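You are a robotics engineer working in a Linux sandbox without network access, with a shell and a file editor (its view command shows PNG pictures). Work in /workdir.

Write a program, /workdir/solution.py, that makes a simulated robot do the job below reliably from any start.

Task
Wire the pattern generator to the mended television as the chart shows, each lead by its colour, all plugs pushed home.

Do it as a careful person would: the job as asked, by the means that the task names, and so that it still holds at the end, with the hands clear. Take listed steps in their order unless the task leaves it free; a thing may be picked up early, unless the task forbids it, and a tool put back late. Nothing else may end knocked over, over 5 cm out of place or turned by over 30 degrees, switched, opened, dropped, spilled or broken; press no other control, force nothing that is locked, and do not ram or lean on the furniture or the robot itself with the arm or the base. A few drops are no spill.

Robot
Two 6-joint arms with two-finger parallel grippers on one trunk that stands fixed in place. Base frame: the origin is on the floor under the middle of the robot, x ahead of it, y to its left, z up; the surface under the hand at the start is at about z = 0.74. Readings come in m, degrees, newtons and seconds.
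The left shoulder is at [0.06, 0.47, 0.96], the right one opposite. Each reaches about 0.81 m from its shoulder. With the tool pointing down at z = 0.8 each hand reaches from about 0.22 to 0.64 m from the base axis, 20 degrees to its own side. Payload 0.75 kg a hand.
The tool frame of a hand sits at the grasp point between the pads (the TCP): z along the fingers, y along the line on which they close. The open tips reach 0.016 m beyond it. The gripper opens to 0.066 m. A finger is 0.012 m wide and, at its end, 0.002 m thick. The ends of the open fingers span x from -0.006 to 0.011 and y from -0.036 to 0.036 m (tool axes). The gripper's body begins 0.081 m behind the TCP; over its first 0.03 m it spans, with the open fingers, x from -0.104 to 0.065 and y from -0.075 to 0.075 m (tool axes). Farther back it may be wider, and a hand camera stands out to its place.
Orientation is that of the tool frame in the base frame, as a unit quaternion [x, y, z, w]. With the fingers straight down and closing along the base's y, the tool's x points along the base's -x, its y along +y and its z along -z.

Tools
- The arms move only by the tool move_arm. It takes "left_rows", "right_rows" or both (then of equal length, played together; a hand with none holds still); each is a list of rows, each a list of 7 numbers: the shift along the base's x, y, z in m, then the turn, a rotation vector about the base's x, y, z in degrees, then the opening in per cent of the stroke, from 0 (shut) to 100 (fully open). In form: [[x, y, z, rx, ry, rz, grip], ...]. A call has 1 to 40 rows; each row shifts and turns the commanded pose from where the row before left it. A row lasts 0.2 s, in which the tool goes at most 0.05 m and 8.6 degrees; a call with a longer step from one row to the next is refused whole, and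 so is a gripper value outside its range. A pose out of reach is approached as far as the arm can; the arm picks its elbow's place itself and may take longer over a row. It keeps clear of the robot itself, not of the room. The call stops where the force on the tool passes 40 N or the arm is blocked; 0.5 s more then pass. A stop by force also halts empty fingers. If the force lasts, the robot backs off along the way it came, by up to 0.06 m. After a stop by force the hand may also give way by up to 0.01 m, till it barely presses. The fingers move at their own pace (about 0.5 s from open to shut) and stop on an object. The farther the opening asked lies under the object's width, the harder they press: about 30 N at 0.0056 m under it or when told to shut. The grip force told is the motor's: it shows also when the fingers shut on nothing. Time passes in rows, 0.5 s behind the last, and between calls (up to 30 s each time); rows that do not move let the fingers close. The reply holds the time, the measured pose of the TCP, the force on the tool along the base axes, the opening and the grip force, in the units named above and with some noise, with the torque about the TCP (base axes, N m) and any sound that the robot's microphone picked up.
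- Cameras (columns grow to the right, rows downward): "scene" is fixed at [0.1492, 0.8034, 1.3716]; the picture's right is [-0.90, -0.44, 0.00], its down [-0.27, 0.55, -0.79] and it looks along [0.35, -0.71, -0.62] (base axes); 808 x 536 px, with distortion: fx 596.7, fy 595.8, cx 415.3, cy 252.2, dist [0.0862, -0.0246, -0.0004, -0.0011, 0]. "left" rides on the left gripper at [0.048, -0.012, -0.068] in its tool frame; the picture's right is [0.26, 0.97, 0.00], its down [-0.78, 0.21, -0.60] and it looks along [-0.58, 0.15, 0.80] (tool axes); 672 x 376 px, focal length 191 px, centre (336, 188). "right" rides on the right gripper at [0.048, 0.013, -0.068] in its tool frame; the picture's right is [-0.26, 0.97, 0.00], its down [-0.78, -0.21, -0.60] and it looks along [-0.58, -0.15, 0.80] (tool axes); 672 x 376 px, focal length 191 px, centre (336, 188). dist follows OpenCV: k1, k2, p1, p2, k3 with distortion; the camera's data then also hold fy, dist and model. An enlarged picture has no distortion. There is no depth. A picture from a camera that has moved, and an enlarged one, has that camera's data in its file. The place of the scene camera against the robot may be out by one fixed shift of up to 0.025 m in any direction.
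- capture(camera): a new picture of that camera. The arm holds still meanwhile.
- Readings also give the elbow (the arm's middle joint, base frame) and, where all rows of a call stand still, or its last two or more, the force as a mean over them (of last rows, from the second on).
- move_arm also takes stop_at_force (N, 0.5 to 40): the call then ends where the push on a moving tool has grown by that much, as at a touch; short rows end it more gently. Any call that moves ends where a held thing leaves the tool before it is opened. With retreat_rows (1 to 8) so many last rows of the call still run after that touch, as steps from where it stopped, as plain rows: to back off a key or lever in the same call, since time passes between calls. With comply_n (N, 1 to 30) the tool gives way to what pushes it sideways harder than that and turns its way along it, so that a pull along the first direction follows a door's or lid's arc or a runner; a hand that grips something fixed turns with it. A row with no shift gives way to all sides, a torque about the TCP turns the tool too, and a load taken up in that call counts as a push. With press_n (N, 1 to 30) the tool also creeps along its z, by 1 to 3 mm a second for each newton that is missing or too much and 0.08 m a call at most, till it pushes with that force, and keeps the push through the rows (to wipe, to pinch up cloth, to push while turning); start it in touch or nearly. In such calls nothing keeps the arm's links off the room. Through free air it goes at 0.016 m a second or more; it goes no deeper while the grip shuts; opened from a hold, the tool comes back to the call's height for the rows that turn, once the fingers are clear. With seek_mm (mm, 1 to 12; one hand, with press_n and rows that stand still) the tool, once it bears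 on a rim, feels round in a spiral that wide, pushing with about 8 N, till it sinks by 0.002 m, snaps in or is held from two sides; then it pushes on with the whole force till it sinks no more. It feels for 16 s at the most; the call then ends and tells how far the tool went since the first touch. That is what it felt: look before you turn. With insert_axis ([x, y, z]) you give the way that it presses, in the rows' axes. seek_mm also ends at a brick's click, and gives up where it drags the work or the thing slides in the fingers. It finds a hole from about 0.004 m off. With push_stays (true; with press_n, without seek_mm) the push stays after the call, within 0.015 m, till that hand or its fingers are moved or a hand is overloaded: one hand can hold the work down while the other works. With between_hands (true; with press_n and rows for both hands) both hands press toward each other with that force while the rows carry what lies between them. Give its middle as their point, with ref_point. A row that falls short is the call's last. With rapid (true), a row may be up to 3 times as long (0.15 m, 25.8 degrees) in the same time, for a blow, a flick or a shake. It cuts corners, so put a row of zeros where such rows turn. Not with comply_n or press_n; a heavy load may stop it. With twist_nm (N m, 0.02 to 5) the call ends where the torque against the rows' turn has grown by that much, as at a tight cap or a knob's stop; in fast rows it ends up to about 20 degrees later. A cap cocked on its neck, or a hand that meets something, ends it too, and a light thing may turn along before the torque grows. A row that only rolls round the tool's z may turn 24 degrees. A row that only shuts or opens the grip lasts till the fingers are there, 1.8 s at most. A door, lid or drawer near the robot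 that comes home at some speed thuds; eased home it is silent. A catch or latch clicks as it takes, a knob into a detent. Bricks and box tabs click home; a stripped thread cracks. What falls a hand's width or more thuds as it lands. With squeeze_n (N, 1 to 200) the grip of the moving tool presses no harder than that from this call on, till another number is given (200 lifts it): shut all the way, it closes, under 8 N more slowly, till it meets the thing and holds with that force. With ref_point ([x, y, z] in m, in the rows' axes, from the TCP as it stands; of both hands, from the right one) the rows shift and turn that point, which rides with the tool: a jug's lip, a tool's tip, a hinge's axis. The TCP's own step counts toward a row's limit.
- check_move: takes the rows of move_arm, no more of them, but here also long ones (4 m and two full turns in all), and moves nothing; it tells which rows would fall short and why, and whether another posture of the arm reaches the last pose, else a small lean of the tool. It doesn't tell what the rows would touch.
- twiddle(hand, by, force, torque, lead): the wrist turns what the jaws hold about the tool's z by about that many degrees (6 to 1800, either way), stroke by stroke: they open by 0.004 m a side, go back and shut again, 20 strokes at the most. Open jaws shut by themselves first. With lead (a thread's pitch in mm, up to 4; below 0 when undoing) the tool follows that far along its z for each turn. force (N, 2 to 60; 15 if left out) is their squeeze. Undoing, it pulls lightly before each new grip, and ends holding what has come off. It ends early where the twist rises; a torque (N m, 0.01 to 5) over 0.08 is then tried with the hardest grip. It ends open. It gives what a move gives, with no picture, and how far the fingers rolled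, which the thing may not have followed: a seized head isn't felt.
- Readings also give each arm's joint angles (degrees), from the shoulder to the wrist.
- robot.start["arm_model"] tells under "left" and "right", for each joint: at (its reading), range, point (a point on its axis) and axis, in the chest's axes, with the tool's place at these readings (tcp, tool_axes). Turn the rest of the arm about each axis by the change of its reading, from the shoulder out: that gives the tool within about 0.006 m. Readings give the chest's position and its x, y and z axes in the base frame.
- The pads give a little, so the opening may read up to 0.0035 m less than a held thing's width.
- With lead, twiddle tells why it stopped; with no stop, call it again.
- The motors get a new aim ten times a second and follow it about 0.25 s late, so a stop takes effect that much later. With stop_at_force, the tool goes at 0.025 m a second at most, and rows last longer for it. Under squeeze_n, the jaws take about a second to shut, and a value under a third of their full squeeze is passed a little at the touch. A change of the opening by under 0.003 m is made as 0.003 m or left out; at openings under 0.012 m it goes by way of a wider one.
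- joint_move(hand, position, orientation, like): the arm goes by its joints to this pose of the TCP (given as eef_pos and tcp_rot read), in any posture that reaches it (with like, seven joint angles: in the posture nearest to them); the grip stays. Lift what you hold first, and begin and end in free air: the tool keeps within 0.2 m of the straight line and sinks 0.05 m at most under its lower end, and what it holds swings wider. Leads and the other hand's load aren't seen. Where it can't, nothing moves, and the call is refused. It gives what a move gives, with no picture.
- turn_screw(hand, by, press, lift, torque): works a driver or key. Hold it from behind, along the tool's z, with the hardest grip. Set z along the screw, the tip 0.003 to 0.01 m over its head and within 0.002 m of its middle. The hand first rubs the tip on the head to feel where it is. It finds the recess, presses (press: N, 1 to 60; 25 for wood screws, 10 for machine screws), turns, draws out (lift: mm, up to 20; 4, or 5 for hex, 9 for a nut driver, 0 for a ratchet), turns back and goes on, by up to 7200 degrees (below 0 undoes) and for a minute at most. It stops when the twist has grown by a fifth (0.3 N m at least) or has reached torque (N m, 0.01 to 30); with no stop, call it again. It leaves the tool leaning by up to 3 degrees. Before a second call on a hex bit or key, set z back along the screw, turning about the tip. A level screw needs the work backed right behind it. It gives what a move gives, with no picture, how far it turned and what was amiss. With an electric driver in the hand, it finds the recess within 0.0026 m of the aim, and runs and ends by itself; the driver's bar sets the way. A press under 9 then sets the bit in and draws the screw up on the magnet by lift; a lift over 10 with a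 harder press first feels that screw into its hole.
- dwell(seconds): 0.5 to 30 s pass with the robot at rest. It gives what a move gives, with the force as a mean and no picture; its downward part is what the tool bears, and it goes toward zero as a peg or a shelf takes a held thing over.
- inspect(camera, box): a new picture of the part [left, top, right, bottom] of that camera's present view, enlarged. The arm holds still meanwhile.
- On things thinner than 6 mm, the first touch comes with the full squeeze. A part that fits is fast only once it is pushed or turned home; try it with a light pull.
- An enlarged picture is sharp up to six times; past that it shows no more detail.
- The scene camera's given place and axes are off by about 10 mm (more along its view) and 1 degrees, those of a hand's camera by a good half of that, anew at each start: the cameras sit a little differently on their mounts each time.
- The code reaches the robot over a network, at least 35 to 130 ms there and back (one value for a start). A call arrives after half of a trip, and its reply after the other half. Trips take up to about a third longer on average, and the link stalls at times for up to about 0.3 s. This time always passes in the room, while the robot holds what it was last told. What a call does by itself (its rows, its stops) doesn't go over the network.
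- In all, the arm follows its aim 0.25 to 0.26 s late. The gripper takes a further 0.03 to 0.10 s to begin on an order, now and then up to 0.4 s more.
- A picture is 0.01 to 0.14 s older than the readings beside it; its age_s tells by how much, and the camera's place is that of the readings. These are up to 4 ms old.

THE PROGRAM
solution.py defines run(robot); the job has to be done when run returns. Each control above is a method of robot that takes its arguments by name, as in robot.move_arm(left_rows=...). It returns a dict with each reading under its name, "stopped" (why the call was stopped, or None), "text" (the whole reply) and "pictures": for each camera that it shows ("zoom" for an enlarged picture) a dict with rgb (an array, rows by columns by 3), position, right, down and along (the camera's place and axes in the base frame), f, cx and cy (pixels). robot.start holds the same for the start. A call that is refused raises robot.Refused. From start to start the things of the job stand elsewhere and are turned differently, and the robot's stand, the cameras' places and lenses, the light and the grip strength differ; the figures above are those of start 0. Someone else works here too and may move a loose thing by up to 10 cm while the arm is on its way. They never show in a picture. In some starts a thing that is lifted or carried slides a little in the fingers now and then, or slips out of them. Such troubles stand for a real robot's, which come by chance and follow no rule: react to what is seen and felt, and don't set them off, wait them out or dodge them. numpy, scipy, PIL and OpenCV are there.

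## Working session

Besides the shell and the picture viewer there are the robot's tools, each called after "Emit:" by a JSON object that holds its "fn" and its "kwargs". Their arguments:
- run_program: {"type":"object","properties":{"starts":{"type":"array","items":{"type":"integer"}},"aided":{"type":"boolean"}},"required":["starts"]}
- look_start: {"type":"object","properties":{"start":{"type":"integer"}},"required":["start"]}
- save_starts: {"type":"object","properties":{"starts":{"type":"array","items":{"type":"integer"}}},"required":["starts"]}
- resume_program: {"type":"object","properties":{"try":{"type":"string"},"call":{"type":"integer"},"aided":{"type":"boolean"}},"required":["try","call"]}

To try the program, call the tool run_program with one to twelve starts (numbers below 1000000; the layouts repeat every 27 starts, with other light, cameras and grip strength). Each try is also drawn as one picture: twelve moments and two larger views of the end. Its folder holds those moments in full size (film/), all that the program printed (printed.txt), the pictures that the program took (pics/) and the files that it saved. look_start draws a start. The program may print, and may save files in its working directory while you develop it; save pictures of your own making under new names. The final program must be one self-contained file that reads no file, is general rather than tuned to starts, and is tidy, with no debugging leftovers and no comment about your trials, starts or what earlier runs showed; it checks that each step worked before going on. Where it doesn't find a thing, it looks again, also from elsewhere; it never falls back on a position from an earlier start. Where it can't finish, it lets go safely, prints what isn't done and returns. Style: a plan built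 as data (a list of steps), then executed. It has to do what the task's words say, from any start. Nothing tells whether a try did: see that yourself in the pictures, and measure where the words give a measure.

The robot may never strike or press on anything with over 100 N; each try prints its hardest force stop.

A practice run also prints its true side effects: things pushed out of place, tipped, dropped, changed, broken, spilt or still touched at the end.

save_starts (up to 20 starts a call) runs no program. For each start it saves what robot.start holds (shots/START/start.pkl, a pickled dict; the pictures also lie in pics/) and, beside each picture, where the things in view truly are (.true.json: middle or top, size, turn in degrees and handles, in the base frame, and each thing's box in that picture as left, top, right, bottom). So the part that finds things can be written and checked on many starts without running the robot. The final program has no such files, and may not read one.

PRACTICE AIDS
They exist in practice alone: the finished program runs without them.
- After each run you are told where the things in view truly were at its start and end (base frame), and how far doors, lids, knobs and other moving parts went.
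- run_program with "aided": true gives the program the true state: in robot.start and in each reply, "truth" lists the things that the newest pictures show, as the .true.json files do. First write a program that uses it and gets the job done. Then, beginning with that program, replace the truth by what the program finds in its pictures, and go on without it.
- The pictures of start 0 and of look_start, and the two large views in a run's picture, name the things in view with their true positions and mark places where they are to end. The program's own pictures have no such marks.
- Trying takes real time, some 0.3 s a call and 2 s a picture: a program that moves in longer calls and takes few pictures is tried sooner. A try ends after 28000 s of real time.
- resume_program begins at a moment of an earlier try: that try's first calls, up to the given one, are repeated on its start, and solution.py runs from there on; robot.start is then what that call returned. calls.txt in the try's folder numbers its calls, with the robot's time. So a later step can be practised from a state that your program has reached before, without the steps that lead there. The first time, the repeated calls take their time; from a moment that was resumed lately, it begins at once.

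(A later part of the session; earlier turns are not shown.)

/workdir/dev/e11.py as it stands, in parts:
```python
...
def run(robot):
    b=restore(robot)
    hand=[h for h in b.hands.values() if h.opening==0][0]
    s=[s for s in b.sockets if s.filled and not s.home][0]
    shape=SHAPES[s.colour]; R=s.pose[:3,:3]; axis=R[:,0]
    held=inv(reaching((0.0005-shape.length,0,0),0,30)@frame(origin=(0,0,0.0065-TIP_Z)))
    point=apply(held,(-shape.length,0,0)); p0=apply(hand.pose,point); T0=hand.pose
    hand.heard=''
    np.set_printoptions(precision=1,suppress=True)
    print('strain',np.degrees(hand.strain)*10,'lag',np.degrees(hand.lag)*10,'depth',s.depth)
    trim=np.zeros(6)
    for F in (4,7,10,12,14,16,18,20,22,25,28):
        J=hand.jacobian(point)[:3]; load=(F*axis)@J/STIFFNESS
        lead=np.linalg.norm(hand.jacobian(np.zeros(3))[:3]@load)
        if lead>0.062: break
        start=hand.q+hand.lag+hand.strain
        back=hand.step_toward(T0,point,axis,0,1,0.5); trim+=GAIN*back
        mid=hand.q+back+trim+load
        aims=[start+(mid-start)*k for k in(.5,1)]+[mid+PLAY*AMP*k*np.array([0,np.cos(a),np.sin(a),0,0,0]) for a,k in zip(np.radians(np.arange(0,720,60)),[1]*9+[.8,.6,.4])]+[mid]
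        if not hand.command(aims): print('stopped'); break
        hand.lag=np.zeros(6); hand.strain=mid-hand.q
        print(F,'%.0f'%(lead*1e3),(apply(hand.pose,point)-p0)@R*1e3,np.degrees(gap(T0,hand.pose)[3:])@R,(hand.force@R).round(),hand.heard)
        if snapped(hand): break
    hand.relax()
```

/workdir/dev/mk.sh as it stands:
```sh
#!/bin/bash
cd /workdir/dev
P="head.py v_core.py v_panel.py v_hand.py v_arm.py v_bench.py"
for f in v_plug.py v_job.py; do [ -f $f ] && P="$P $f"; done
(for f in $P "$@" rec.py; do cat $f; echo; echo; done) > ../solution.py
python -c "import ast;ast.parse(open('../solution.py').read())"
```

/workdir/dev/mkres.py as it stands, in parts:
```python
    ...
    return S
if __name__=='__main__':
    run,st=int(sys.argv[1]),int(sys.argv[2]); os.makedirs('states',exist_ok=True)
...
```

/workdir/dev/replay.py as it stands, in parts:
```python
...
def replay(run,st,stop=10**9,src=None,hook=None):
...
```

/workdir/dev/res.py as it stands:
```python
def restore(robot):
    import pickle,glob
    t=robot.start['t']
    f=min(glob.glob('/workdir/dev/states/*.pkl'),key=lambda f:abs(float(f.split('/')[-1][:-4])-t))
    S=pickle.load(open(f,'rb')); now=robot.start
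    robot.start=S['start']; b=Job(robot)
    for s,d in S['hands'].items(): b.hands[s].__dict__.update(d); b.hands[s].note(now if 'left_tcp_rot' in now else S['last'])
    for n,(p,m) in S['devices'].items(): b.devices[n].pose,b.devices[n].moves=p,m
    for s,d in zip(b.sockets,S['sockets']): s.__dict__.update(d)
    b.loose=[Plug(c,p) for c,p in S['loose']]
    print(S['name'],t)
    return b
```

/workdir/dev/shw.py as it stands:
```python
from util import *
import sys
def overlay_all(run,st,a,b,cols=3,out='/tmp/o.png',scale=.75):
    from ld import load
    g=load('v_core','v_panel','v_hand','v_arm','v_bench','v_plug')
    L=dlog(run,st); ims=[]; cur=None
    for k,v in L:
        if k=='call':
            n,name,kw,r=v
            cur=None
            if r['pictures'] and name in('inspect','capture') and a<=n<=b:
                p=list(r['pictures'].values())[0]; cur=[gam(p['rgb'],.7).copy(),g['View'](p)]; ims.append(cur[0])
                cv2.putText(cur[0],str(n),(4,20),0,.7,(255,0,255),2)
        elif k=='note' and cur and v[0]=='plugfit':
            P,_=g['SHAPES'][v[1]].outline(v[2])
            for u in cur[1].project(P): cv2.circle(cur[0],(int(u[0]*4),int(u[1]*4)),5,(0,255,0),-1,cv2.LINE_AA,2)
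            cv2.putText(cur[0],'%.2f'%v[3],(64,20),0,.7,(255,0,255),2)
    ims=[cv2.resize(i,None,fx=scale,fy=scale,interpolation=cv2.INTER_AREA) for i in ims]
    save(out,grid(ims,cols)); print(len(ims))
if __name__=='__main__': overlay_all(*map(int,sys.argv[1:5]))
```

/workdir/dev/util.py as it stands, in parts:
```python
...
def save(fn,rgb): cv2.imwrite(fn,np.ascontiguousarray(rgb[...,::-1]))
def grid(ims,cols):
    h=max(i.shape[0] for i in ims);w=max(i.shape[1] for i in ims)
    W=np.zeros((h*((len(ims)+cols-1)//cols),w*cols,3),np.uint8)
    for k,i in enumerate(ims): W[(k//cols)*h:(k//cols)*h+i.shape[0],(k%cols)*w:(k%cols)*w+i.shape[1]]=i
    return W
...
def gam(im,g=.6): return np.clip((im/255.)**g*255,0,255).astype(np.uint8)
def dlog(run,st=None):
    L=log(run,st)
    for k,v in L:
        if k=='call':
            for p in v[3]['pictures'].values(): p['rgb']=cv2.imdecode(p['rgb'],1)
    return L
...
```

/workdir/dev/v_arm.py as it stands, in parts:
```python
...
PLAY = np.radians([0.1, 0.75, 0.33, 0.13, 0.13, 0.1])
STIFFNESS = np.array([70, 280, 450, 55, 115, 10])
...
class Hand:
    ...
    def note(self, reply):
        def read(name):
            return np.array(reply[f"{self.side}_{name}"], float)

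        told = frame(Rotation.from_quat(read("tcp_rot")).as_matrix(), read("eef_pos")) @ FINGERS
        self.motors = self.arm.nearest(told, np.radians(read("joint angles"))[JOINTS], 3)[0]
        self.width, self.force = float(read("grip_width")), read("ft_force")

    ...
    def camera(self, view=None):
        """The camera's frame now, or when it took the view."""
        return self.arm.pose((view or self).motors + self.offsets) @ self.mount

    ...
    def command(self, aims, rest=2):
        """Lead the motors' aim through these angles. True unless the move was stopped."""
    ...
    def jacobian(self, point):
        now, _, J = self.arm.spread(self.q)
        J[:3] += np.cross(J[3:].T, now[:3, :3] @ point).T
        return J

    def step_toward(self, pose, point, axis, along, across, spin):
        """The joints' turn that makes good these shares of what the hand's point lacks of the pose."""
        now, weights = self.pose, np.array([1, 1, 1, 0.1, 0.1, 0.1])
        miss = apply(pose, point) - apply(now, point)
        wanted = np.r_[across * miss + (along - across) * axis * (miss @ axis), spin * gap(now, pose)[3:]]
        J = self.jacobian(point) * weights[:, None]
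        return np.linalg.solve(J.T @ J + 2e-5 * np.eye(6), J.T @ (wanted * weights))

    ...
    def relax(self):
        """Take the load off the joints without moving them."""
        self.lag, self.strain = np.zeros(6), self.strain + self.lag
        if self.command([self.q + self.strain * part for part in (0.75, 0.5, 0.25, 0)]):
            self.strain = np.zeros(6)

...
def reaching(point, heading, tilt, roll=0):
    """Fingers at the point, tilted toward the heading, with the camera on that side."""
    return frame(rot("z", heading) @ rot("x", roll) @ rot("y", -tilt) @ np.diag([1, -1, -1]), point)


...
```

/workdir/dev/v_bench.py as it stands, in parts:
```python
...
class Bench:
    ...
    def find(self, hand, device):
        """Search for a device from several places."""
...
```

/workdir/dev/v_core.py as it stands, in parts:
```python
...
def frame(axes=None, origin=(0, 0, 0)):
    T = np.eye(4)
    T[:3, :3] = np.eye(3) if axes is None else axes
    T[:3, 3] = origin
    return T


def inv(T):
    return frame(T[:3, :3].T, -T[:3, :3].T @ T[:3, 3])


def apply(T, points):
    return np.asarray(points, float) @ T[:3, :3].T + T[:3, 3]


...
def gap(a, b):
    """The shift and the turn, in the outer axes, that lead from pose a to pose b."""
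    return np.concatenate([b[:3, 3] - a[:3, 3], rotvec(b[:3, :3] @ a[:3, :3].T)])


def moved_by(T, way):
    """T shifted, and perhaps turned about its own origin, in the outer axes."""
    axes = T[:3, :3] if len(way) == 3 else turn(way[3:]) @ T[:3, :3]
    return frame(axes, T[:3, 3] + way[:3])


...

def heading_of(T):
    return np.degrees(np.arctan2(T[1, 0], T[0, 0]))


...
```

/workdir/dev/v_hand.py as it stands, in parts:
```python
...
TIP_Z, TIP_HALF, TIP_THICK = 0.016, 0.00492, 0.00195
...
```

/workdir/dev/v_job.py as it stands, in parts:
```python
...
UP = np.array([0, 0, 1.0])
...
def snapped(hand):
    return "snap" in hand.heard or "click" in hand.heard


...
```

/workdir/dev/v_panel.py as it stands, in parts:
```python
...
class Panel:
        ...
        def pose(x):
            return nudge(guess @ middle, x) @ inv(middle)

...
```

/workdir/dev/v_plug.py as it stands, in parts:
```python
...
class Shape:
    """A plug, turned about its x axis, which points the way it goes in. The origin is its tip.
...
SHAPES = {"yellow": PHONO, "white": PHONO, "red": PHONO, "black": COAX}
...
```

Emit:
{"fn": "resume_program", "kwargs": {"try": "016_start5", "call": 116}}

```text
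start 5: the program ran to its end; ended at 219 s after 9 calls; force stops 0; side effects: test yellow lead a is still touched; picture: runs/020_start5/film.png
truly, at the start (base frame, m): yellow lead middle [0.406, -0.059, 0.742]; yellow plug middle [0.436, 0.229, 0.746], turned -9.0 degrees; yellow plug middle [0.364, -0.345, 0.746], turned 176.0 degrees; white lead middle [0.23, 0.088, 0.742]; white plug middle [0.233, 0.379, 0.746], turned -1.0 degrees; white plug middle [0.229, -0.203, 0.746], turned -3.0 degrees; red lead middle [0.382, 0.083, 0.743]; red plug middle [0.343, 0.369, 0.746], turned 8.0 degrees; red plug middle [0.426, -0.201, 0.746], turned -167.0 degrees; black lead middle [0.315, -0.014, 0.742]; black plug middle [0.315, 0.274, 0.747], turned -1.0 degrees; black plug middle [0.317, -0.303, 0.747], turned 0.0 degrees; pattern generator middle [0.579, 0.189, 0.788], turned -79.0 degrees; wiring chart middle [0.752, 0.261, 0.88], turned -89.0 degrees; mended television middle [0.621, -0.097, 0.862], turned -86.0 degrees
truly, at the end (base frame, m): yellow lead middle [0.388, 0.002, 0.753]; yellow plug middle [0.476, 0.246, 0.795], turned 99.0 degrees; yellow plug middle [0.373, -0.289, 0.746], turned -3.0 degrees; white lead middle [0.23, 0.088, 0.742]; white plug middle [0.233, 0.379, 0.746], turned -1.0 degrees; white plug middle [0.229, -0.203, 0.746], turned -3.0 degrees; red lead middle [0.382, 0.083, 0.743]; red plug middle [0.344, 0.369, 0.746], turned -172.0 degrees; red plug middle [0.429, -0.201, 0.746], turned 15.0 degrees; black lead middle [0.315, -0.014, 0.742]; black plug middle [0.315, 0.274, 0.747], turned -1.0 degrees; black plug middle [0.317, -0.303, 0.747], turned 0.0 degrees; pattern generator middle [0.58, 0.189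, 0.788], turned -79.0 degrees; blue fuse pack middle [0.322, -0.64, 0.751], turned -84.0 degrees; green battery pack middle [0.452, -0.64, 0.749], turned -95.0 degrees; wiring chart middle [0.752, 0.261, 0.88], turned -89.0 degrees
truly, parts that move: brown flat box lid flap turns from 90 (shut) to 0 (open) degrees: 0 at the start, 0 to 0 on the way, 0 at the end; brown flat box left lid wing turns from 90 (shut) to 0 (open) degrees: 0 at the start, 0 to 0 on the way, 0 at the end
(16, 5, 116) 185.8
strain [0. 0. 0. 0. 0. 0.] lag [-1.   7.5  1.5  1.3 -1.3 -1. ] depth 0.007048159910297263
4 8 [-0.  -0.1  0.6] [ 0.3 -0.  -0.5] [-4. -1. -1.] 
7 14 [0.9 0.2 0.3] [ 0.3 -0.1 -0.5] [-7. -0. -3.] 
10 20 [ 1.4 -0.  -0.2] [ 0.  -0.2 -0.1] [-9. -3. -1.] 
12 24 [ 1.8  0.4 -0.1] [-0.1 -0.1  0.2] [-12.  -0.  -0.] 
14 28 [ 1.9  0.7 -0. ] [ 0.2  0.1 -0.1] [-14.   1.  -2.] 
16 32 [ 2.6  0.8 -0.1] [ 0.2  0.1 -0.2] [-14.   1.  -1.] 
18 36 [ 3.2  0.1 -0.1] [-0.1  0.1  0.2] [-17.  -1.  -0.] 
20 40 [6.8 0.7 0.9] [-0.3 -0.3  0.2] [-16.  -1.  -1.] snap
cpu 0
```

```bash
cd /workdir/dev && cat > e12.py <<'E'
def run(robot):
    b=restore(robot)
    hand=[h for h in b.hands.values() if h.opening==0][0]
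    s=[s for s in b.sockets if s.filled and not s.home][0]
    shape=SHAPES[s.colour]; R=s.pose[:3,:3]; axis=R[:,0]
    held=inv(reaching((0.0005-shape.length,0,0),0,30)@frame(origin=(0,0,0.0065-TIP_Z)))
    point=apply(held,(-shape.length,0,0)); p0=apply(hand.pose,point); T0=hand.pose
    hand.heard=''
    np.set_printoptions(precision=1,suppress=True)
    trim=np.zeros(6)
    extra={}
    def send(rows):
        rows=[[*map(float,row),0] for row in rows]
        r=robot.move_arm(**{hand.side+'_rows':rows},**extra); hand.note(r); hand.heard+=str(r.get('heard') or '')
        if r['stopped'] or extra: print(r['stopped'],'|',r['text'][:330].replace('\n',' '))
        return r
    hand.send=send
    for F in (4,8,12,16,19,22,25,28,31):
        J=hand.jacobian(point)[:3]; load=(F*axis)@J/STIFFNESS
        L=hand.jacobian(np.zeros(3))[:3]@load; lead=np.linalg.norm(L)
        if lead>0.062: extra.update(press_n=float(min(30,max(1,F*axis@L/lead-3))),insert_axis=[float(v) for v in L/lead])
        start=hand.q+hand.lag+hand.strain
        back=hand.step_toward(T0,point,axis,0,1,0.5); trim+=back
        mid=hand.q+back+trim+load
        aims=[start+(mid-start)*k for k in(.5,1)]+[mid+PLAY*1.4*k*np.array([0,np.cos(a),np.sin(a),0,0,0]) for a,k in zip(np.radians(np.arange(0,720,60)),[1]*9+[.8,.6,.4])]+[mid]
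        if not hand.command(aims,3): print('stopped'); break
        hand.lag=np.zeros(6); hand.strain=mid-hand.q
        print(F,'%.0f'%(lead*1e3),(apply(hand.pose,point)-p0)@R*1e3,np.degrees(gap(T0,hand.pose)[3:])@R,(hand.force@R).round(),hand.heard,extra.get('press_n'))
E
./mk.sh res.py e12.py
```

```text
(no output)
```

Emit:
{"fn": "resume_program", "kwargs": {"try": "016_start0", "call": 130}}

```text
start 0: the program ran to its end; ended at 233 s after 6 calls; force stops 0; side effects: test yellow lead b is still touched; test yellow lead is still touched; picture: runs/021_start0/film.png
truly, at the start (base frame, m): yellow lead middle [0.325, 0.134, 0.743]; yellow plug middle [0.267, 0.413, 0.746], turned 5.0 degrees; yellow plug middle [0.372, -0.147, 0.746], turned 5.0 degrees; white lead middle [0.32, -0.074, 0.743]; white plug middle [0.279, 0.21, 0.746], turned -172.0 degrees; white plug middle [0.368, -0.359, 0.746], turned 7.0 degrees; red lead middle [0.414, 0.034, 0.742]; red plug middle [0.418, 0.325, 0.746], turned -179.0 degrees; red plug middle [0.413, -0.257, 0.746], turned -179.0 degrees; black lead middle [0.32, 0.067, 0.742]; black plug middle [0.336, 0.354, 0.747], turned -2.0 degrees; black plug middle [0.309, -0.219, 0.747], turned 0.0 degrees; pattern generator middle [0.581, 0.176, 0.788], turned -70.0 degrees; mended television middle [0.627, -0.111, 0.862], turned -91.0 degrees; wiring chart middle [0.747, 0.238, 0.88], turned -92.0 degrees
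truly, at the end (base frame, m): yellow lead middle [0.326, 0.131, 0.752]; yellow plug middle [0.265, 0.412, 0.746], turned 9.0 degrees; yellow plug middle [0.478, -0.069, 0.795], turned 88.0 degrees; white lead middle [0.32, -0.074, 0.743]; white plug middle [0.279, 0.21, 0.746], turned -172.0 degrees; red lead middle [0.414, 0.034, 0.742]; red plug middle [0.418, 0.325, 0.746], turned -179.0 degrees; red plug middle [0.413, -0.257, 0.746], turned -179.0 degrees; black lead middle [0.32, 0.067, 0.742]; black plug middle [0.336, 0.354, 0.747], turned -1.0 degrees; black plug middle [0.309, -0.219, 0.747], turned 1.0 degrees; mended television middle [0.627, -0.111, 0.862], turned -91.0 degrees; pattern generator middle [0.581, 0.176, 0.788], turned -70.0 degrees; wiring chart middle [0.747, 0.238, 0.88], turned -92.0 degrees
truly, parts that move: brown flat box lid flap turns from 90 (shut) to 0 (open) degrees: 0 at the start, 0 to 0 on the way, 0 at the end; brown flat box left lid wing turns from 90 (shut) to 0 (open) degrees: 0 at the start, 0 to 0 on the way, 0 at the end
(16, 0, 130) 211.1
4 14 [ 0.  -0.1 -1.5] [ 0.2 -0.3  0.2] [ 1.  7. -1.]  None
8 28 [ 0.7 -0.5 -0.4] [-0.4 -0.3  0.3] [-7.  2. -1.]  None
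12 42 [ 1.7 -0.3  1. ] [-0.3 -0.3  0. ] [-11.   2.  -2.]  None
16 56 [ 4.5 -0.1  0.9] [ 0.1 -0.5  0.4] [-10.   6.  -1.] snap None
None | t: 232.1 left_eef_pos: [0.2968, 0.4964, 0.9421] left_tcp_rot: [0.873, 0.481, 0.059, -0.05] left_ft_force: [0.4, 0.9, 0.3] left_mean force: [0.39, -0.09, -0.05] left_ft_torque: [0.0, 0.01, 0.03] left_grip_width: 0.066 left_finger_force: 0.0 left_joint angles: [0.6, -20.3, 0.0, 134.4, -9.4, 63.1, -117.7] left_elbow: [0.0122, 0.470
19 66 [6.  1.  0.4] [ 0.1 -0.1  1. ] [-21.   2.  -2.] snap 11.940370468847942
stopped in row 3 (right hand): the arm was blocked; the commanded pose is now the measured one | t: 233.3 left_eef_pos: [0.2969, 0.4964, 0.9421] left_tcp_rot: [0.873, 0.481, 0.059, -0.05] left_ft_force: [-0.1, -0.1, 0.3] left_ft_torque: [0.01, -0.02, 0.01] left_grip_width: 0.066 left_finger_force: 0.1 left_joint angles: [0.6, -20.3, 0.0, 134.4, -9.4, 63.1, -117.7] left_elbow: [0.0122, 0.4708, 1.2621] right_eef_pos: [0.4522,
stopped
cpu 0
```

```bash
cd /workdir/dev && python - <<'E'
s=open('e12.py').read()
s=s.replace("for F in (4,8,12,16,19,22,25,28,31):","for F in (4,8,12,16,22,28,34):")
s=s.replace("        start=hand.q+hand.lag","        if lead>0.062: load=load*0.05/lead\n        start=hand.q+hand.lag")
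s=s.replace("print(r['stopped'],'|',r['text'][:330].replace('\\n',' '))","print(r['stopped'],'|',r['text'][:r['text'].find('t: ')],[l for l in r['text'].split('\\n') if not l.startswith(('left','right_j','right_el','chest'))],r['right_joint angles'])")
open('e12.py','w').write(s)
E
./mk.sh res.py e12.py
```

```text
(no output)
```

Emit:
{"fn": "resume_program", "kwargs": {"try": "016_start0", "call": 130}}

```text
start 0: the program ran to its end; ended at 233 s after 6 calls; force stops 0; side effects: test yellow lead b is still touched; test yellow lead is still touched; picture: runs/022_start0/film.png
truly, at the start (base frame, m): yellow lead middle [0.325, 0.134, 0.743]; yellow plug middle [0.267, 0.413, 0.746], turned 5.0 degrees; yellow plug middle [0.372, -0.147, 0.746], turned 5.0 degrees; white lead middle [0.32, -0.074, 0.743]; white plug middle [0.279, 0.21, 0.746], turned -172.0 degrees; white plug middle [0.368, -0.359, 0.746], turned 7.0 degrees; red lead middle [0.414, 0.034, 0.742]; red plug middle [0.418, 0.325, 0.746], turned -179.0 degrees; red plug middle [0.413, -0.257, 0.746], turned -179.0 degrees; black lead middle [0.32, 0.067, 0.742]; black plug middle [0.336, 0.354, 0.747], turned -2.0 degrees; black plug middle [0.309, -0.219, 0.747], turned 0.0 degrees; pattern generator middle [0.581, 0.176, 0.788], turned -70.0 degrees; mended television middle [0.627, -0.111, 0.862], turned -91.0 degrees; wiring chart middle [0.747, 0.238, 0.88], turned -92.0 degrees
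truly, at the end (base frame, m): yellow lead middle [0.326, 0.131, 0.752]; yellow plug middle [0.265, 0.412, 0.746], turned 9.0 degrees; yellow plug middle [0.478, -0.069, 0.795], turned 90.0 degrees; white lead middle [0.32, -0.074, 0.743]; white plug middle [0.279, 0.21, 0.746], turned -172.0 degrees; red lead middle [0.414, 0.034, 0.742]; red plug middle [0.418, 0.325, 0.746], turned -179.0 degrees; red plug middle [0.413, -0.257, 0.746], turned -179.0 degrees; black lead middle [0.32, 0.067, 0.742]; black plug middle [0.336, 0.354, 0.747], turned -1.0 degrees; black plug middle [0.309, -0.219, 0.747], turned 1.0 degrees; mended television middle [0.627, -0.111, 0.862], turned -91.0 degrees; pattern generator middle [0.581, 0.176, 0.788], turned -70.0 degrees; wiring chart middle [0.747, 0.238, 0.88], turned -92.0 degrees
(16, 0, 130) 211.1
4 14 [ 0.  -0.1 -1.5] [ 0.2 -0.3  0.2] [ 1.  7. -1.]  None
8 28 [ 0.7 -0.5 -0.6] [-0.3 -0.4  0.4] [-8. -1. -2.]  None
12 42 [ 1.4 -0.5  1. ] [-0.3 -0.3  0.1] [-11.   3.  -2.]  None
16 56 [ 3.2 -0.4  1. ] [-0.4 -0.3  0.4] [-13.   4.  -1.]  None
None |  ['t: 232.1', 'right_eef_pos: [0.4526, -0.0844, 0.7987]', 'right_tcp_rot: [0.972, -0.023, 0.232, 0.02]', 'right_ft_force: [-25.0, -1.1, -0.2]', 'right_mean force: [-24.77, -2.09, -0.98]', 'right_ft_torque: [-0.11, 0.0, 0.08]', 'right_grip_width: 0.0059', 'right_finger_force: 29.8', "right joints allow a turn about the tool's z of: [280.0, -70.0]", 'heard: snap'] [52.6, 42.5, 0.0, 80.6, -32.2, 46.9, -104.5]
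22 77 [5.9 1.1 0.6] [-0.3  0.6  1.9] [-25.  -1.  -0.] snap 14.332678463202235
stopped in row 3 (right hand): the arm was blocked; the commanded pose is now the measured one |  ['t: 233.3', 'right_eef_pos: [0.4521, -0.086, 0.7987]', 'right_tcp_rot: [0.972, -0.024, 0.231, 0.019]', 'right_ft_force: [-3.1, -5.6, 1.3]', 'right_ft_torque: [0.25, 0.07, -0.04]', 'right_grip_width: 0.0059', 'right_finger_force: 29.5', "right joints allow a turn about the tool's z of: [280.0, -70.0]", 'stops so far: 1', 'stopped in row 3 (right hand): the arm was blocked; the commanded pose is now the measured one'] [52.5, 42.3, 0.0, 81.1, -32.1, 46.6, -104.4]
stopped
cpu 0
```

```bash
cd /workdir/dev && sed -e 's/for F in (4,7,10,12,14,16,18,20,22,25,28):/for F in (4,8,12,16,18,20,22,24,26,28,30):/' -e 's/if snapped(hand): break/if (apply(hand.pose,point)-p0)@axis>0.018: break/' e11.py > e13.py && ./mk.sh res.py e13.py
```

```text
(no output)
```

Emit:
{"fn": "resume_program", "kwargs": {"try": "016_start5", "call": 116}}

```text
start 5: the program ran to its end; ended at 219 s after 9 calls; force stops 0; side effects: test yellow lead a is still touched; picture: runs/023_start5/film.png
truly, at the start (base frame, m): yellow lead middle [0.406, -0.059, 0.742]; yellow plug middle [0.436, 0.229, 0.746], turned -9.0 degrees; yellow plug middle [0.364, -0.345, 0.746], turned 176.0 degrees; white lead middle [0.23, 0.088, 0.742]; white plug middle [0.233, 0.379, 0.746], turned -1.0 degrees; white plug middle [0.229, -0.203, 0.746], turned -3.0 degrees; red lead middle [0.382, 0.083, 0.743]; red plug middle [0.343, 0.369, 0.746], turned 8.0 degrees; red plug middle [0.426, -0.201, 0.746], turned -167.0 degrees; black lead middle [0.315, -0.014, 0.742]; black plug middle [0.315, 0.274, 0.747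], turned -1.0 degrees; black plug middle [0.317, -0.303, 0.747], turned 0.0 degrees; pattern generator middle [0.579, 0.189, 0.788], turned -79.0 degrees; wiring chart middle [0.752, 0.261, 0.88], turned -89.0 degrees; mended television middle [0.621, -0.097, 0.862], turned -86.0 degrees
truly, at the end (base frame, m): yellow lead middle [0.395, 0.025, 0.754]; yellow plug middle [0.493, 0.264, 0.795], turned 99.0 degrees; yellow plug middle [0.375, -0.265, 0.746], turned -3.0 degrees; white lead middle [0.23, 0.088, 0.742]; white plug middle [0.233, 0.379, 0.746], turned -1.0 degrees; white plug middle [0.229, -0.203, 0.746], turned -3.0 degrees; red lead middle [0.382, 0.083, 0.743]; red plug middle [0.344, 0.369, 0.746], turned -172.0 degrees; red plug middle [0.429, -0.201, 0.746], turned 15.0 degrees; black lead middle [0.315, -0.014, 0.742]; black plug middle [0.315, 0.274, 0.747], turned -1.0 degrees; black plug middle [0.317, -0.303, 0.747], turned 0.0 degrees; pattern generator middle [0.589, 0.196, 0.788], turned -86.0 degrees; blue fuse pack middle [0.322, -0.64, 0.751], turned -84.0 degrees; green battery pack middle [0.452, -0.64, 0.749], turned -95.0 degrees; wiring chart middle [0.752, 0.261, 0.88], turned -89.0 degrees
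(16, 5, 116) 185.8
strain [0. 0. 0. 0. 0. 0.] lag [-1.   7.5  1.5  1.3 -1.3 -1. ] depth 0.007048159910297263
4 8 [-0.  -0.1  0.6] [ 0.3 -0.  -0.5] [-4. -1. -1.] 
8 16 [1.1 0.3 0. ] [ 0.3 -0.1 -0.6] [-8.  1. -3.] 
12 24 [1.9 0.3 0.4] [ 0.1 -0.2 -0.2] [-12.   0.  -1.] 
16 32 [2.4 0.8 0. ] [ 0.1 -0.1  0. ] [-13.  -0.  -2.] 
18 36 [ 3.   0.7 -0.3] [-0.1  0.   0.3] [-18.   2.  -1.] 
20 40 [ 4.   1.2 -0.3] [0.1 0.1 0.2] [-18.  -0.  -1.] 
22 44 [8.8 2.  1.3] [ 0.2 -0.3  0.2] [-14.  -3.  -3.] snap
24 49 [26.7 15.7  1.7] [ 0.9 -0.5  1.7] [-13.   3.  -4.] snap
cpu 0
```

```bash
cd /workdir/dev && python - <<'E'
s=open('e13.py').read()
s=s.replace("load=(F*axis)@J/STIFFNESS","W=0.6*max(0,F-12); load=(F*axis-W*UP)@J/STIFFNESS")
s=s.replace("back=hand.step_toward(T0,point,axis,0,1,0.5)","back=hand.step_toward(T0 if W==0 else moved_by(T0,UP*(apply(hand.pose,point)-p0)[2]),point,axis,0,1,0.5)")
s=s.replace("AMP=1.4","AMP=1.2")
open('e14.py','w').write(s)
E
./mk.sh res.py e14.py
```

```text
(no output)
```

Emit:
{"fn": "resume_program", "kwargs": {"try": "016_start5", "call": 116}}

```text
start 5: the program ran to its end; ended at 225 s after 11 calls; force stops 1, the hardest at 40 N; side effects: test yellow lead a is still touched; picture: runs/024_start5/film.png
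truly, at the start (base frame, m): yellow lead middle [0.406, -0.059, 0.742]; yellow plug middle [0.436, 0.229, 0.746], turned -9.0 degrees; yellow plug middle [0.364, -0.345, 0.746], turned 176.0 degrees; white lead middle [0.23, 0.088, 0.742]; white plug middle [0.233, 0.379, 0.746], turned -1.0 degrees; white plug middle [0.229, -0.203, 0.746], turned -3.0 degrees; red lead middle [0.382, 0.083, 0.743]; red plug middle [0.343, 0.369, 0.746], turned 8.0 degrees; red plug middle [0.426, -0.201, 0.746], turned -167.0 degrees; black lead middle [0.315, -0.014, 0.742]; black plug middle [0.315, 0.274, 0.747], turned -1.0 degrees; black plug middle [0.317, -0.303, 0.747], turned 0.0 degrees; pattern generator middle [0.579, 0.189, 0.788], turned -79.0 degrees; wiring chart middle [0.752, 0.261, 0.88], turned -89.0 degrees; mended television middle [0.621, -0.097, 0.862], turned -86.0 degrees
truly, at the end (base frame, m): yellow lead middle [0.389, 0.004, 0.752]; yellow plug middle [0.478, 0.249, 0.794], turned 94.0 degrees; yellow plug middle [0.374, -0.287, 0.746], turned -3.0 degrees; white lead middle [0.23, 0.088, 0.742]; white plug middle [0.233, 0.379, 0.746], turned -1.0 degrees; white plug middle [0.229, -0.203, 0.746], turned -3.0 degrees; red lead middle [0.382, 0.083, 0.743]; red plug middle [0.344, 0.369, 0.746], turned -172.0 degrees; red plug middle [0.429, -0.201, 0.746], turned 15.0 degrees; black lead middle [0.315, -0.014, 0.742]; black plug middle [0.315, 0.274, 0.747], turned -1.0 degrees; black plug middle [0.317, -0.303, 0.747], turned 0.0 degrees; pattern generator middle [0.582, 0.19, 0.788], turned -80.0 degrees; blue fuse pack middle [0.322, -0.64, 0.751], turned -84.0 degrees; green battery pack middle [0.452, -0.64, 0.749], turned -95.0 degrees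; wiring chart middle [0.752, 0.261, 0.88], turned -89.0 degrees
(16, 5, 116) 185.8
strain [0. 0. 0. 0. 0. 0.] lag [-1.   7.5  1.5  1.3 -1.3 -1. ] depth 0.007048159910297263
4 8 [ 0.1 -0.1  0.1] [ 0.1 -0.1 -0.5] [-1. -2. -2.] 
8 16 [0.9 0.4 0.2] [ 0.3 -0.1 -0.6] [-6. -1. -3.] 
12 24 [1.7 1.1 0.5] [ 0.2  0.  -0.3] [-11.   0.  -2.] 
16 32 [2.5 0.9 0.1] [ 0.3 -0.  -0. ] [-13.  -1.  -2.] 
18 36 [ 2.8  0.6 -0.4] [-0.1  0.1  0.3] [-17.   1.   1.] 
20 39 [ 3.3  0.2 -1. ] [-0.1  0.1  0.3] [-18.  -0.   1.] 
22 43 [ 4.2 -0.1 -1.3] [-0.2 -0.   0.4] [-20.  -1.   3.] 
24 47 [ 5.6  0.5 -1.5] [ 0.1 -0.1  0. ] [-25.   1.   4.] 
26 51 [ 8.5  2.8 -1.2] [ 0.4 -0.  -0.1] [-27.   3.   4.] 
stopped
cpu 0
```

Emit:
{"fn": "resume_program", "kwargs": {"try": "016_start10", "call": 348}}

```text
start 10: the program ran to its end; ended at 528 s after 12 calls; force stops 0; side effects: test yellow lead b is still touched; test yellow lead is still touched; picture: runs/025_start10/film.png
truly, at the start (base frame, m): yellow lead middle [0.409, -0.052, 0.743]; yellow plug middle [0.439, 0.232, 0.746], turned -9.0 degrees; yellow plug middle [0.39, -0.333, 0.746], turned -162.0 degrees; white lead middle [0.319, -0.005, 0.742]; white plug middle [0.382, 0.279, 0.746], turned -13.0 degrees; white plug middle [0.258, -0.29, 0.746], turned -15.0 degrees; red lead middle [0.412, -0.178, 0.743]; red plug middle [0.445, 0.111, 0.746], turned 179.0 degrees; red plug middle [0.377, -0.465, 0.746], turned -6.0 degrees; black lead middle [0.441, -0.271, 0.747]; black plug middle [0.455, 0.013, 0.747], turned -169.0 degrees; black plug middle [0.423, -0.557, 0.746], turned 7.0 degrees; mended television middle [0.617, -0.244, 0.862], turned -92.0 degrees; pattern generator middle [0.558, 0.02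, 0.788], turned -89.0 degrees; wiring chart middle [0.713, 0.161, 0.88], turned -82.0 degrees
truly, at the end (base frame, m): yellow lead middle [0.334, -0.054, 0.76]; yellow plug middle [0.465, 0.094, 0.795], turned -78.0 degrees; yellow plug middle [0.465, -0.199, 0.794], turned -99.0 degrees; white lead middle [0.316, -0.005, 0.742]; white plug middle [0.258, -0.29, 0.746], turned -12.0 degrees; red lead middle [0.366, -0.181, 0.751]; red plug middle [0.467, 0.023, 0.795], turned -84.0 degrees; black lead middle [0.441, -0.271, 0.747]; black plug middle [0.455, 0.013, 0.747], turned -169.0 degrees; mended television middle [0.617, -0.244, 0.862], turned -92.0 degrees; pattern generator middle [0.558, 0.021, 0.788], turned -89.0 degrees
(16, 10, 348) 481.7
strain [0. 0. 0. 0. 0. 0.] lag [-1.   7.5  3.3  1.3  1.3 -1. ] depth 0.008347145269140026
4 8 [ 0.1 -0.7 -0.9] [0.  0.4 0.4] [-4. -1. -3.] 
8 16 [ 0.2 -0.5 -0.3] [ 0.1  0.1 -0.2] [-10.  -3.  -1.] 
12 24 [ 1.  -0.5 -0.1] [-0.  -0.1 -0.3] [-13.  -1.  -1.] 
16 31 [ 1.8 -0.5 -1.4] [ 0.1 -0.2 -0.3] [-14.   2.  -1.] 
18 35 [ 2.1 -0.1 -2.2] [ 0.1  0.  -0.1] [-17.   2.   0.] 
20 39 [ 2.5  0.4 -3. ] [ 0.1  0.  -0.1] [-20.  -0.   3.] 
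22 43 [ 2.6  0.3 -3.5] [-0.1  0.1  0.4] [-22.  -0.   3.] 
24 47 [ 2.8  0.3 -3.6] [-0.4  0.1  0.9] [-22.  -1.   4.] 
26 51 [ 3.2 -0.  -3.6] [ 0.1 -0.1  0. ] [-23.   2.   5.] 
28 54 [ 3.3 -0.  -3.7] [ 0.1 -0.1 -0.1] [-27.   0.   5.] 
30 58 [ 3.5 -0.  -3.8] [-0.  -0.1  0.1] [-27.   4.   6.] 
cpu 0
```

```bash
cd /workdir/dev && cat > e15.py <<'E'
SIDE=4.0
def run(robot):
    b=restore(robot)
    hand=[h for h in b.hands.values() if h.opening==0][0]
    s=[s for s in b.sockets if s.filled and not s.home][0]
    shape=SHAPES[s.colour]; R=s.pose[:3,:3]; axis=R[:,0]
    held=inv(reaching((0.0005-shape.length,0,0),0,30)@frame(origin=(0,0,0.0065-TIP_Z)))
    point=apply(held,(-shape.length,0,0)); p0=apply(hand.pose,point); T0=hand.pose
    hand.heard=''
    np.set_printoptions(precision=1,suppress=True)
    trim=np.zeros(6)
    for n,F in enumerate((5,10,13,13,13,15,15,15,17,17,17,19,19,21)):
        J=hand.jacobian(point)[:3]; load=(F*axis)@J/STIFFNESS
        start=hand.q+hand.lag+hand.strain
        back=hand.step_toward(T0,point,axis,0,1,0.5); trim+=0.7*back
        mid=hand.q+back+trim+load
        aims=[start+(mid-start)*k for k in(.5,1)]
        ph=np.radians(np.arange(0,1080,45)); amp=np.minimum(1,np.minimum(np.arange(1,25)/2,np.arange(24,0,-1)/5))
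        for a,k in zip(ph,amp):
            f=SIDE*(n>1)*k*(np.cos(a)*R[:,2]+np.sin(a*(2/3 if n%2 else 1))*R[:,1]); d=f@J/STIFFNESS
            aims.append(mid+d+k*PLAY*np.array([0,np.cos(a),np.sin(a),0,0,0]) if n<2 else mid+d+k*PLAY*np.tanh(3*d/np.abs(SIDE*np.hypot(R[:,2]@J,R[:,1]@J)/STIFFNESS+1e-9))*[0,1,1,0,0,0])
        if not hand.command(aims+[mid]): print('stopped'); break
        hand.lag=np.zeros(6); hand.strain=mid-hand.q
        print(F,(apply(hand.pose,point)-p0)@R*1e3,np.degrees(gap(T0,hand.pose)[3:])@R,(hand.force@R).round(),hand.heard)
        if snapped(hand): break
    hand.relax()
E
./mk.sh res.py e15.py
```

```text
(no output)
```

Emit:
{"fn": "resume_program", "kwargs": {"try": "016_start10", "call": 348}}

```text
start 10: the program ran to its end; ended at 542 s after 10 calls; force stops 0; side effects: test yellow lead b is still touched; test yellow lead is still touched; picture: runs/026_start10/film.png
truly, at the start (base frame, m): yellow lead middle [0.409, -0.052, 0.743]; yellow plug middle [0.439, 0.232, 0.746], turned -9.0 degrees; yellow plug middle [0.39, -0.333, 0.746], turned -162.0 degrees; white lead middle [0.319, -0.005, 0.742]; white plug middle [0.382, 0.279, 0.746], turned -13.0 degrees; white plug middle [0.258, -0.29, 0.746], turned -15.0 degrees; red lead middle [0.412, -0.178, 0.743]; red plug middle [0.445, 0.111, 0.746], turned 179.0 degrees; red plug middle [0.377, -0.465, 0.746], turned -6.0 degrees; black lead middle [0.441, -0.271, 0.747]; black plug middle [0.455, 0.013, 0.747], turned -169.0 degrees; black plug middle [0.423, -0.557, 0.746], turned 7.0 degrees; mended television middle [0.617, -0.244, 0.862], turned -92.0 degrees; pattern generator middle [0.558, 0.02, 0.788], turned -89.0 degrees; wiring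 chart middle [0.713, 0.161, 0.88], turned -82.0 degrees
truly, at the end (base frame, m): yellow lead middle [0.335, -0.054, 0.761]; yellow plug middle [0.465, 0.094, 0.795], turned -78.0 degrees; yellow plug middle [0.468, -0.199, 0.795], turned -89.0 degrees; white lead middle [0.316, -0.005, 0.742]; white plug middle [0.258, -0.29, 0.746], turned -12.0 degrees; red lead middle [0.366, -0.181, 0.751]; red plug middle [0.467, 0.023, 0.795], turned -84.0 degrees; black lead middle [0.441, -0.271, 0.747]; black plug middle [0.455, 0.013, 0.747], turned -169.0 degrees; mended television middle [0.617, -0.244, 0.862], turned -92.0 degrees; pattern generator middle [0.558, 0.021, 0.788], turned -89.0 degrees
(16, 10, 348) 481.7
5 [ 0.2 -0.6 -0.9] [0.1 0.3 0. ] [-7. -3. -2.] 
10 [ 0.7 -0.5 -0.7] [ 0.1  0.3 -0.1] [-11.  -1.  -2.] 
13 [ 1.3 -0.5 -1.5] [-0.   0.1  0.1] [-11.   2.  -2.] 
13 [ 1.9 -0.2 -0.5] [ 0.   0.  -0.1] [-9.  3. -3.] 
13 [2.2 0.1 0. ] [-0.3 -0.1  0. ] [-11.   0.  -2.] 
15 [ 2.9 -0.3 -0.4] [-0.1 -0.2  0.1] [-13.   3.  -3.] 
15 [ 3.5 -0.2  0. ] [-0.2 -0.   0.2] [-13.  -1.  -4.] 
15 [ 3.9 -0.3  0.1] [-0.3  0.2  0.4] [-15.  -2.  -3.] 
17 [ 5.3 -0.2 -0.3] [-0.  -0.   0.1] [-13.   1.  -4.] snap
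cpu 0
```

Emit:
{"fn": "resume_program", "kwargs": {"try": "016_start5", "call": 116}}

```text
start 5: the program ran to its end; ended at 238 s after 9 calls; force stops 0; side effects: test yellow lead a is still touched; picture: runs/027_start5/film.png
truly, at the start (base frame, m): yellow lead middle [0.406, -0.059, 0.742]; yellow plug middle [0.436, 0.229, 0.746], turned -9.0 degrees; yellow plug middle [0.364, -0.345, 0.746], turned 176.0 degrees; white lead middle [0.23, 0.088, 0.742]; white plug middle [0.233, 0.379, 0.746], turned -1.0 degrees; white plug middle [0.229, -0.203, 0.746], turned -3.0 degrees; red lead middle [0.382, 0.083, 0.743]; red plug middle [0.343, 0.369, 0.746], turned 8.0 degrees; red plug middle [0.426, -0.201, 0.746], turned -167.0 degrees; black lead middle [0.315, -0.014, 0.742]; black plug middle [0.315, 0.274, 0.747], turned -1.0 degrees; black plug middle [0.317, -0.303, 0.747], turned 0.0 degrees; pattern generator middle [0.579, 0.189, 0.788], turned -79.0 degrees; wiring chart middle [0.752, 0.261, 0.88], turned -89.0 degrees; mended television middle [0.621, -0.097, 0.862], turned -86.0 degrees
truly, at the end (base frame, m): yellow lead middle [0.387, 0.002, 0.753]; yellow plug middle [0.476, 0.246, 0.795], turned 99.0 degrees; yellow plug middle [0.374, -0.289, 0.746], turned -4.0 degrees; white lead middle [0.23, 0.088, 0.742]; white plug middle [0.233, 0.379, 0.746], turned -1.0 degrees; white plug middle [0.229, -0.203, 0.746], turned -3.0 degrees; red lead middle [0.382, 0.083, 0.743]; red plug middle [0.344, 0.369, 0.746], turned -172.0 degrees; red plug middle [0.429, -0.201, 0.746], turned 15.0 degrees; black lead middle [0.315, -0.014, 0.742]; black plug middle [0.315, 0.274, 0.747], turned -1.0 degrees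; black plug middle [0.317, -0.303, 0.747], turned 0.0 degrees; pattern generator middle [0.58, 0.189, 0.788], turned -79.0 degrees; blue fuse pack middle [0.322, -0.64, 0.751], turned -84.0 degrees; green battery pack middle [0.452, -0.64, 0.749], turned -95.0 degrees; wiring chart middle [0.752, 0.261, 0.88], turned -89.0 degrees
(16, 5, 116) 185.8
5 [ 0.2 -0.2  0.8] [ 0.1 -0.2 -0.4] [-4. -2. -1.] 
10 [1.4 0.6 0.9] [ 0.2 -0.1 -0.8] [-8. -1. -3.] 
13 [ 2.4  0.5 -0.2] [ 0.3 -0.  -0.6] [-13.  -1.  -2.] 
13 [ 2.9  0.1 -0.5] [ 0.1 -0.1  0. ] [-10.  -4.  -1.] 
13 [ 3.2  0.3 -0.2] [ 0.1 -0.   0.1] [-13.   1.  -3.] 
15 [3.8 0.7 0.3] [-0.2  0.   0.3] [-14.  -1.  -0.] 
15 [4.5 0.7 0.2] [ 0.3  0.1 -0. ] [-12.  -0.  -3.] 
15 [ 6.1 -0.4  0.5] [-0.2 -0.   0.6] [-13.  -2.  -1.] snap
cpu 0
```

```bash
cd /workdir/dev && python - <<'E'
from shw import *
from replay import *
L=dlog(16,10); ims=[]; n=0
for k,v in L:
    if k=='call':
        n=v[0]
        if n in (53,54,57,60,61,73,663,664) and v[3]['pictures']:
            im=gam(list(v[3]['pictures'].values())[0]['rgb'],.7).copy(); cv2.putText(im,str(n),(4,20),0,.7,(255,0,255),2); ims.append(im)
    elif k=='note' and v[0]=='plugfit' and n in(54,60,61,73,663,664): print(n,v[3])
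save('/tmp/o.png',grid(ims,2))
g,b=replay(16,5,703)
for p in b.loose: print(p.colour,p.centre,g['heading_of'](p.pose))
E
```

```text
54 0.6692913385826772
60 0.5669291338582677
61 0.6141732283464567
73 0.6850393700787402
663 0.9448818897637795
664 0.6692913385826772
found 8
ygl 1.6 p in; rtr 1.6 laid; rtr 0.0 laid; rtr 0.0 p in; rgl 0.0 pp in; bgl 0.0 pp in; ytr 0.0 p in; wtr 11.3 laid; wtr 0.6 p in; wgl 11.3 laid; wgl 0.6 ppp in; ! no way to take its plug; ! no way to take its plug; ! no way to take its plug; ! no way to take its plug; ! no way to take its plug; ! no way to take its plug; ! no way to take its plug; black [0.2008 0.1765 0.7445] -89.24238329065452
```

View /tmp/o.png

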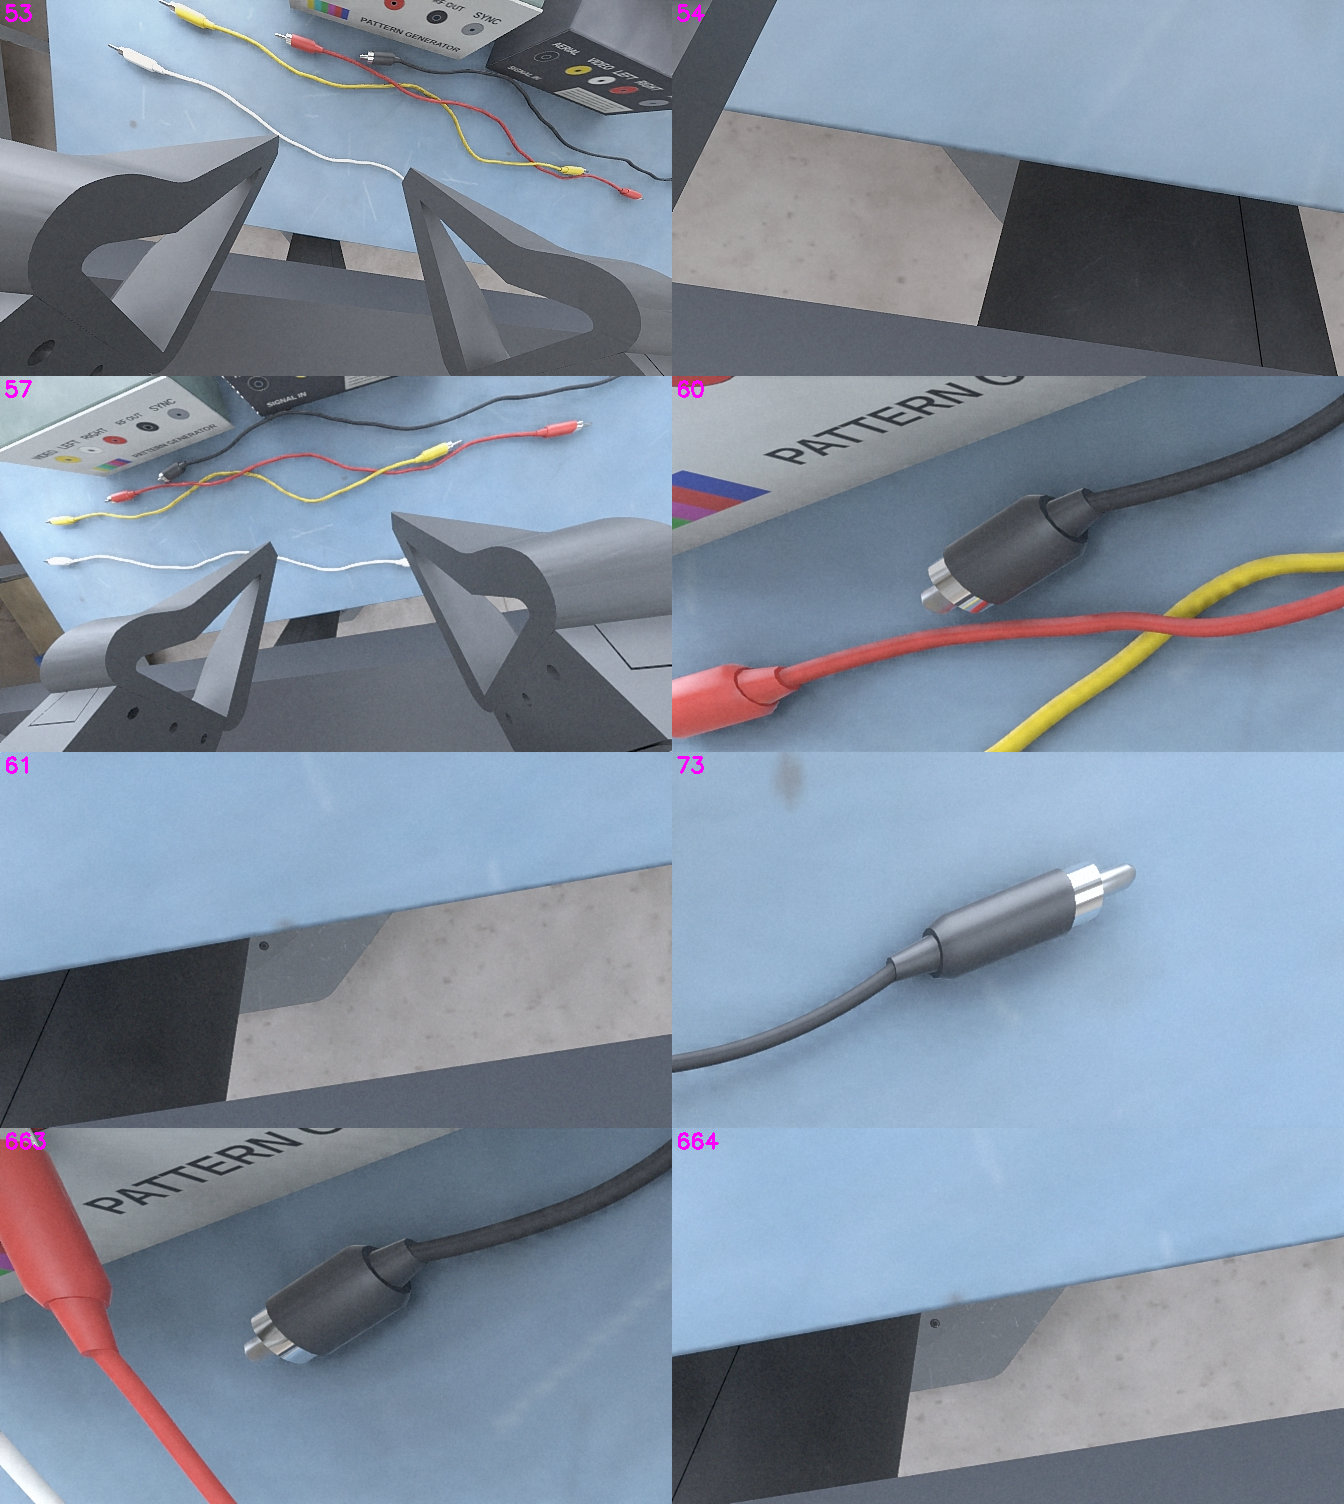

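```bash
cd /workdir/dev && ls ../runs | tr '\n' ' '; cat > mkfits.py <<'E'
# record every Shape.fit of some tries: picture, arguments, caller and result
from replay import *
import sys,inspect,io,contextlib
def collect(run,st):
    out=[]
    def hook(g):
        old=g['Shape'].fit; oi=g['View'].__init__; ol=g['Hand'].look
        def look(h,*a,**k):
            v=ol(h,*a,**k); v.info=dict(mount=h.mount,width=h.width,camera=h.camera(),side=h.side,n=h.robot.i); return v
        g['Hand'].look=look
        def fit(s,view,guess,spread,tries,face=None):
            r=old(s,view,guess,spread,tries,face)
            names=[f.function for f in inspect.stack()[1:6]]
            who=[n for n in names if n in('confirm','lower','in_hand','check')][0]
            out.append(dict(run=run,st=st,who=who,survey='survey' in names,coax=s is g['COAX'],png=cv2.imencode('.png',view.rgb)[1],f=view.f,c=view.centre+.5,guess=guess,spread=spread,tries=tries,face=face,fit=r,**view.info))
            return r
        g['Shape'].fit=fit
    with contextlib.redirect_stdout(io.StringIO()): replay(run,st,hook=hook)
    return out
if __name__=='__main__':
    for a in sys.argv[1:]:
        run,st=map(int,a.split(':')); o=collect(run,st); pickle.dump(o,open(f'fits/{run}_{st}.pkl','wb')); print(a,len(o))
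E
mkdir -p fits; (timeout 550 python mkfits.py 16:0 16:10 &  timeout 550 python mkfits.py 16:5 15:0 15:5; wait)
```

```text
003_start0 004_start0 005_start0 005_start9 006_start0 006_start20 006_start5 007_start9 008_start0 008_start1 009_start0 009_start1 009_start12 009_start13 009_start18 009_start3 010_start0 011_start0 012_start0 012_start10 012_start5 013_start1 014_start1 015_start0 015_start5 016_start0 016_start10 016_start5 017_start10 018_start10 019_start10 020_start5 021_start0 022_start0 023_start5 024_start5 025_start10 026_start10 027_start5 16:5 104
16:0 134
16:10 142Traceback (most recent call last):
  File "/workdir/dev/mkfits.py", line 22, in <module>
    run,st=map(int,a.split(':')); o=collect(run,st); pickle.dump(o,open(f'fits/{run}_{st}.pkl','wb')); print(a,len(o))
                                    ~~~~~~~^^^^^^^^
  File "/workdir/dev/mkfits.py", line 18, in collect
    with contextlib.redirect_stdout(io.StringIO()): replay(run,st,hook=hook)
                                                    ~~~~~~^^^^^^^^^^^^^^^^^^
  File "/workdir/dev/replay.py", line 26, in replay
    try: g['_run'](Fake(dlog(run,st),stop))
         ~~~~~~~~~^^^^^^^^^^^^^^^^^^^^^^^^^
  File "sol", line 1730, in run
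  File "sol", line 1696, in connect
  File "sol", line 1534, in take
  File "sol", line 1334, in fit_lying
  File "sol", line 1334, in <genexpr>
  File "/workdir/dev/mkfits.py", line 14, in fit
    who=[n for n in names if n in('confirm','lower','in_hand','check')][0]
        ~~~~~~~~~~~~~~~~~~~~~~~~~~~~~~~~~~~~~~~~~~~~~~~~~~~~~~~~~~~~~~~^^^
IndexError: list index out of range
```

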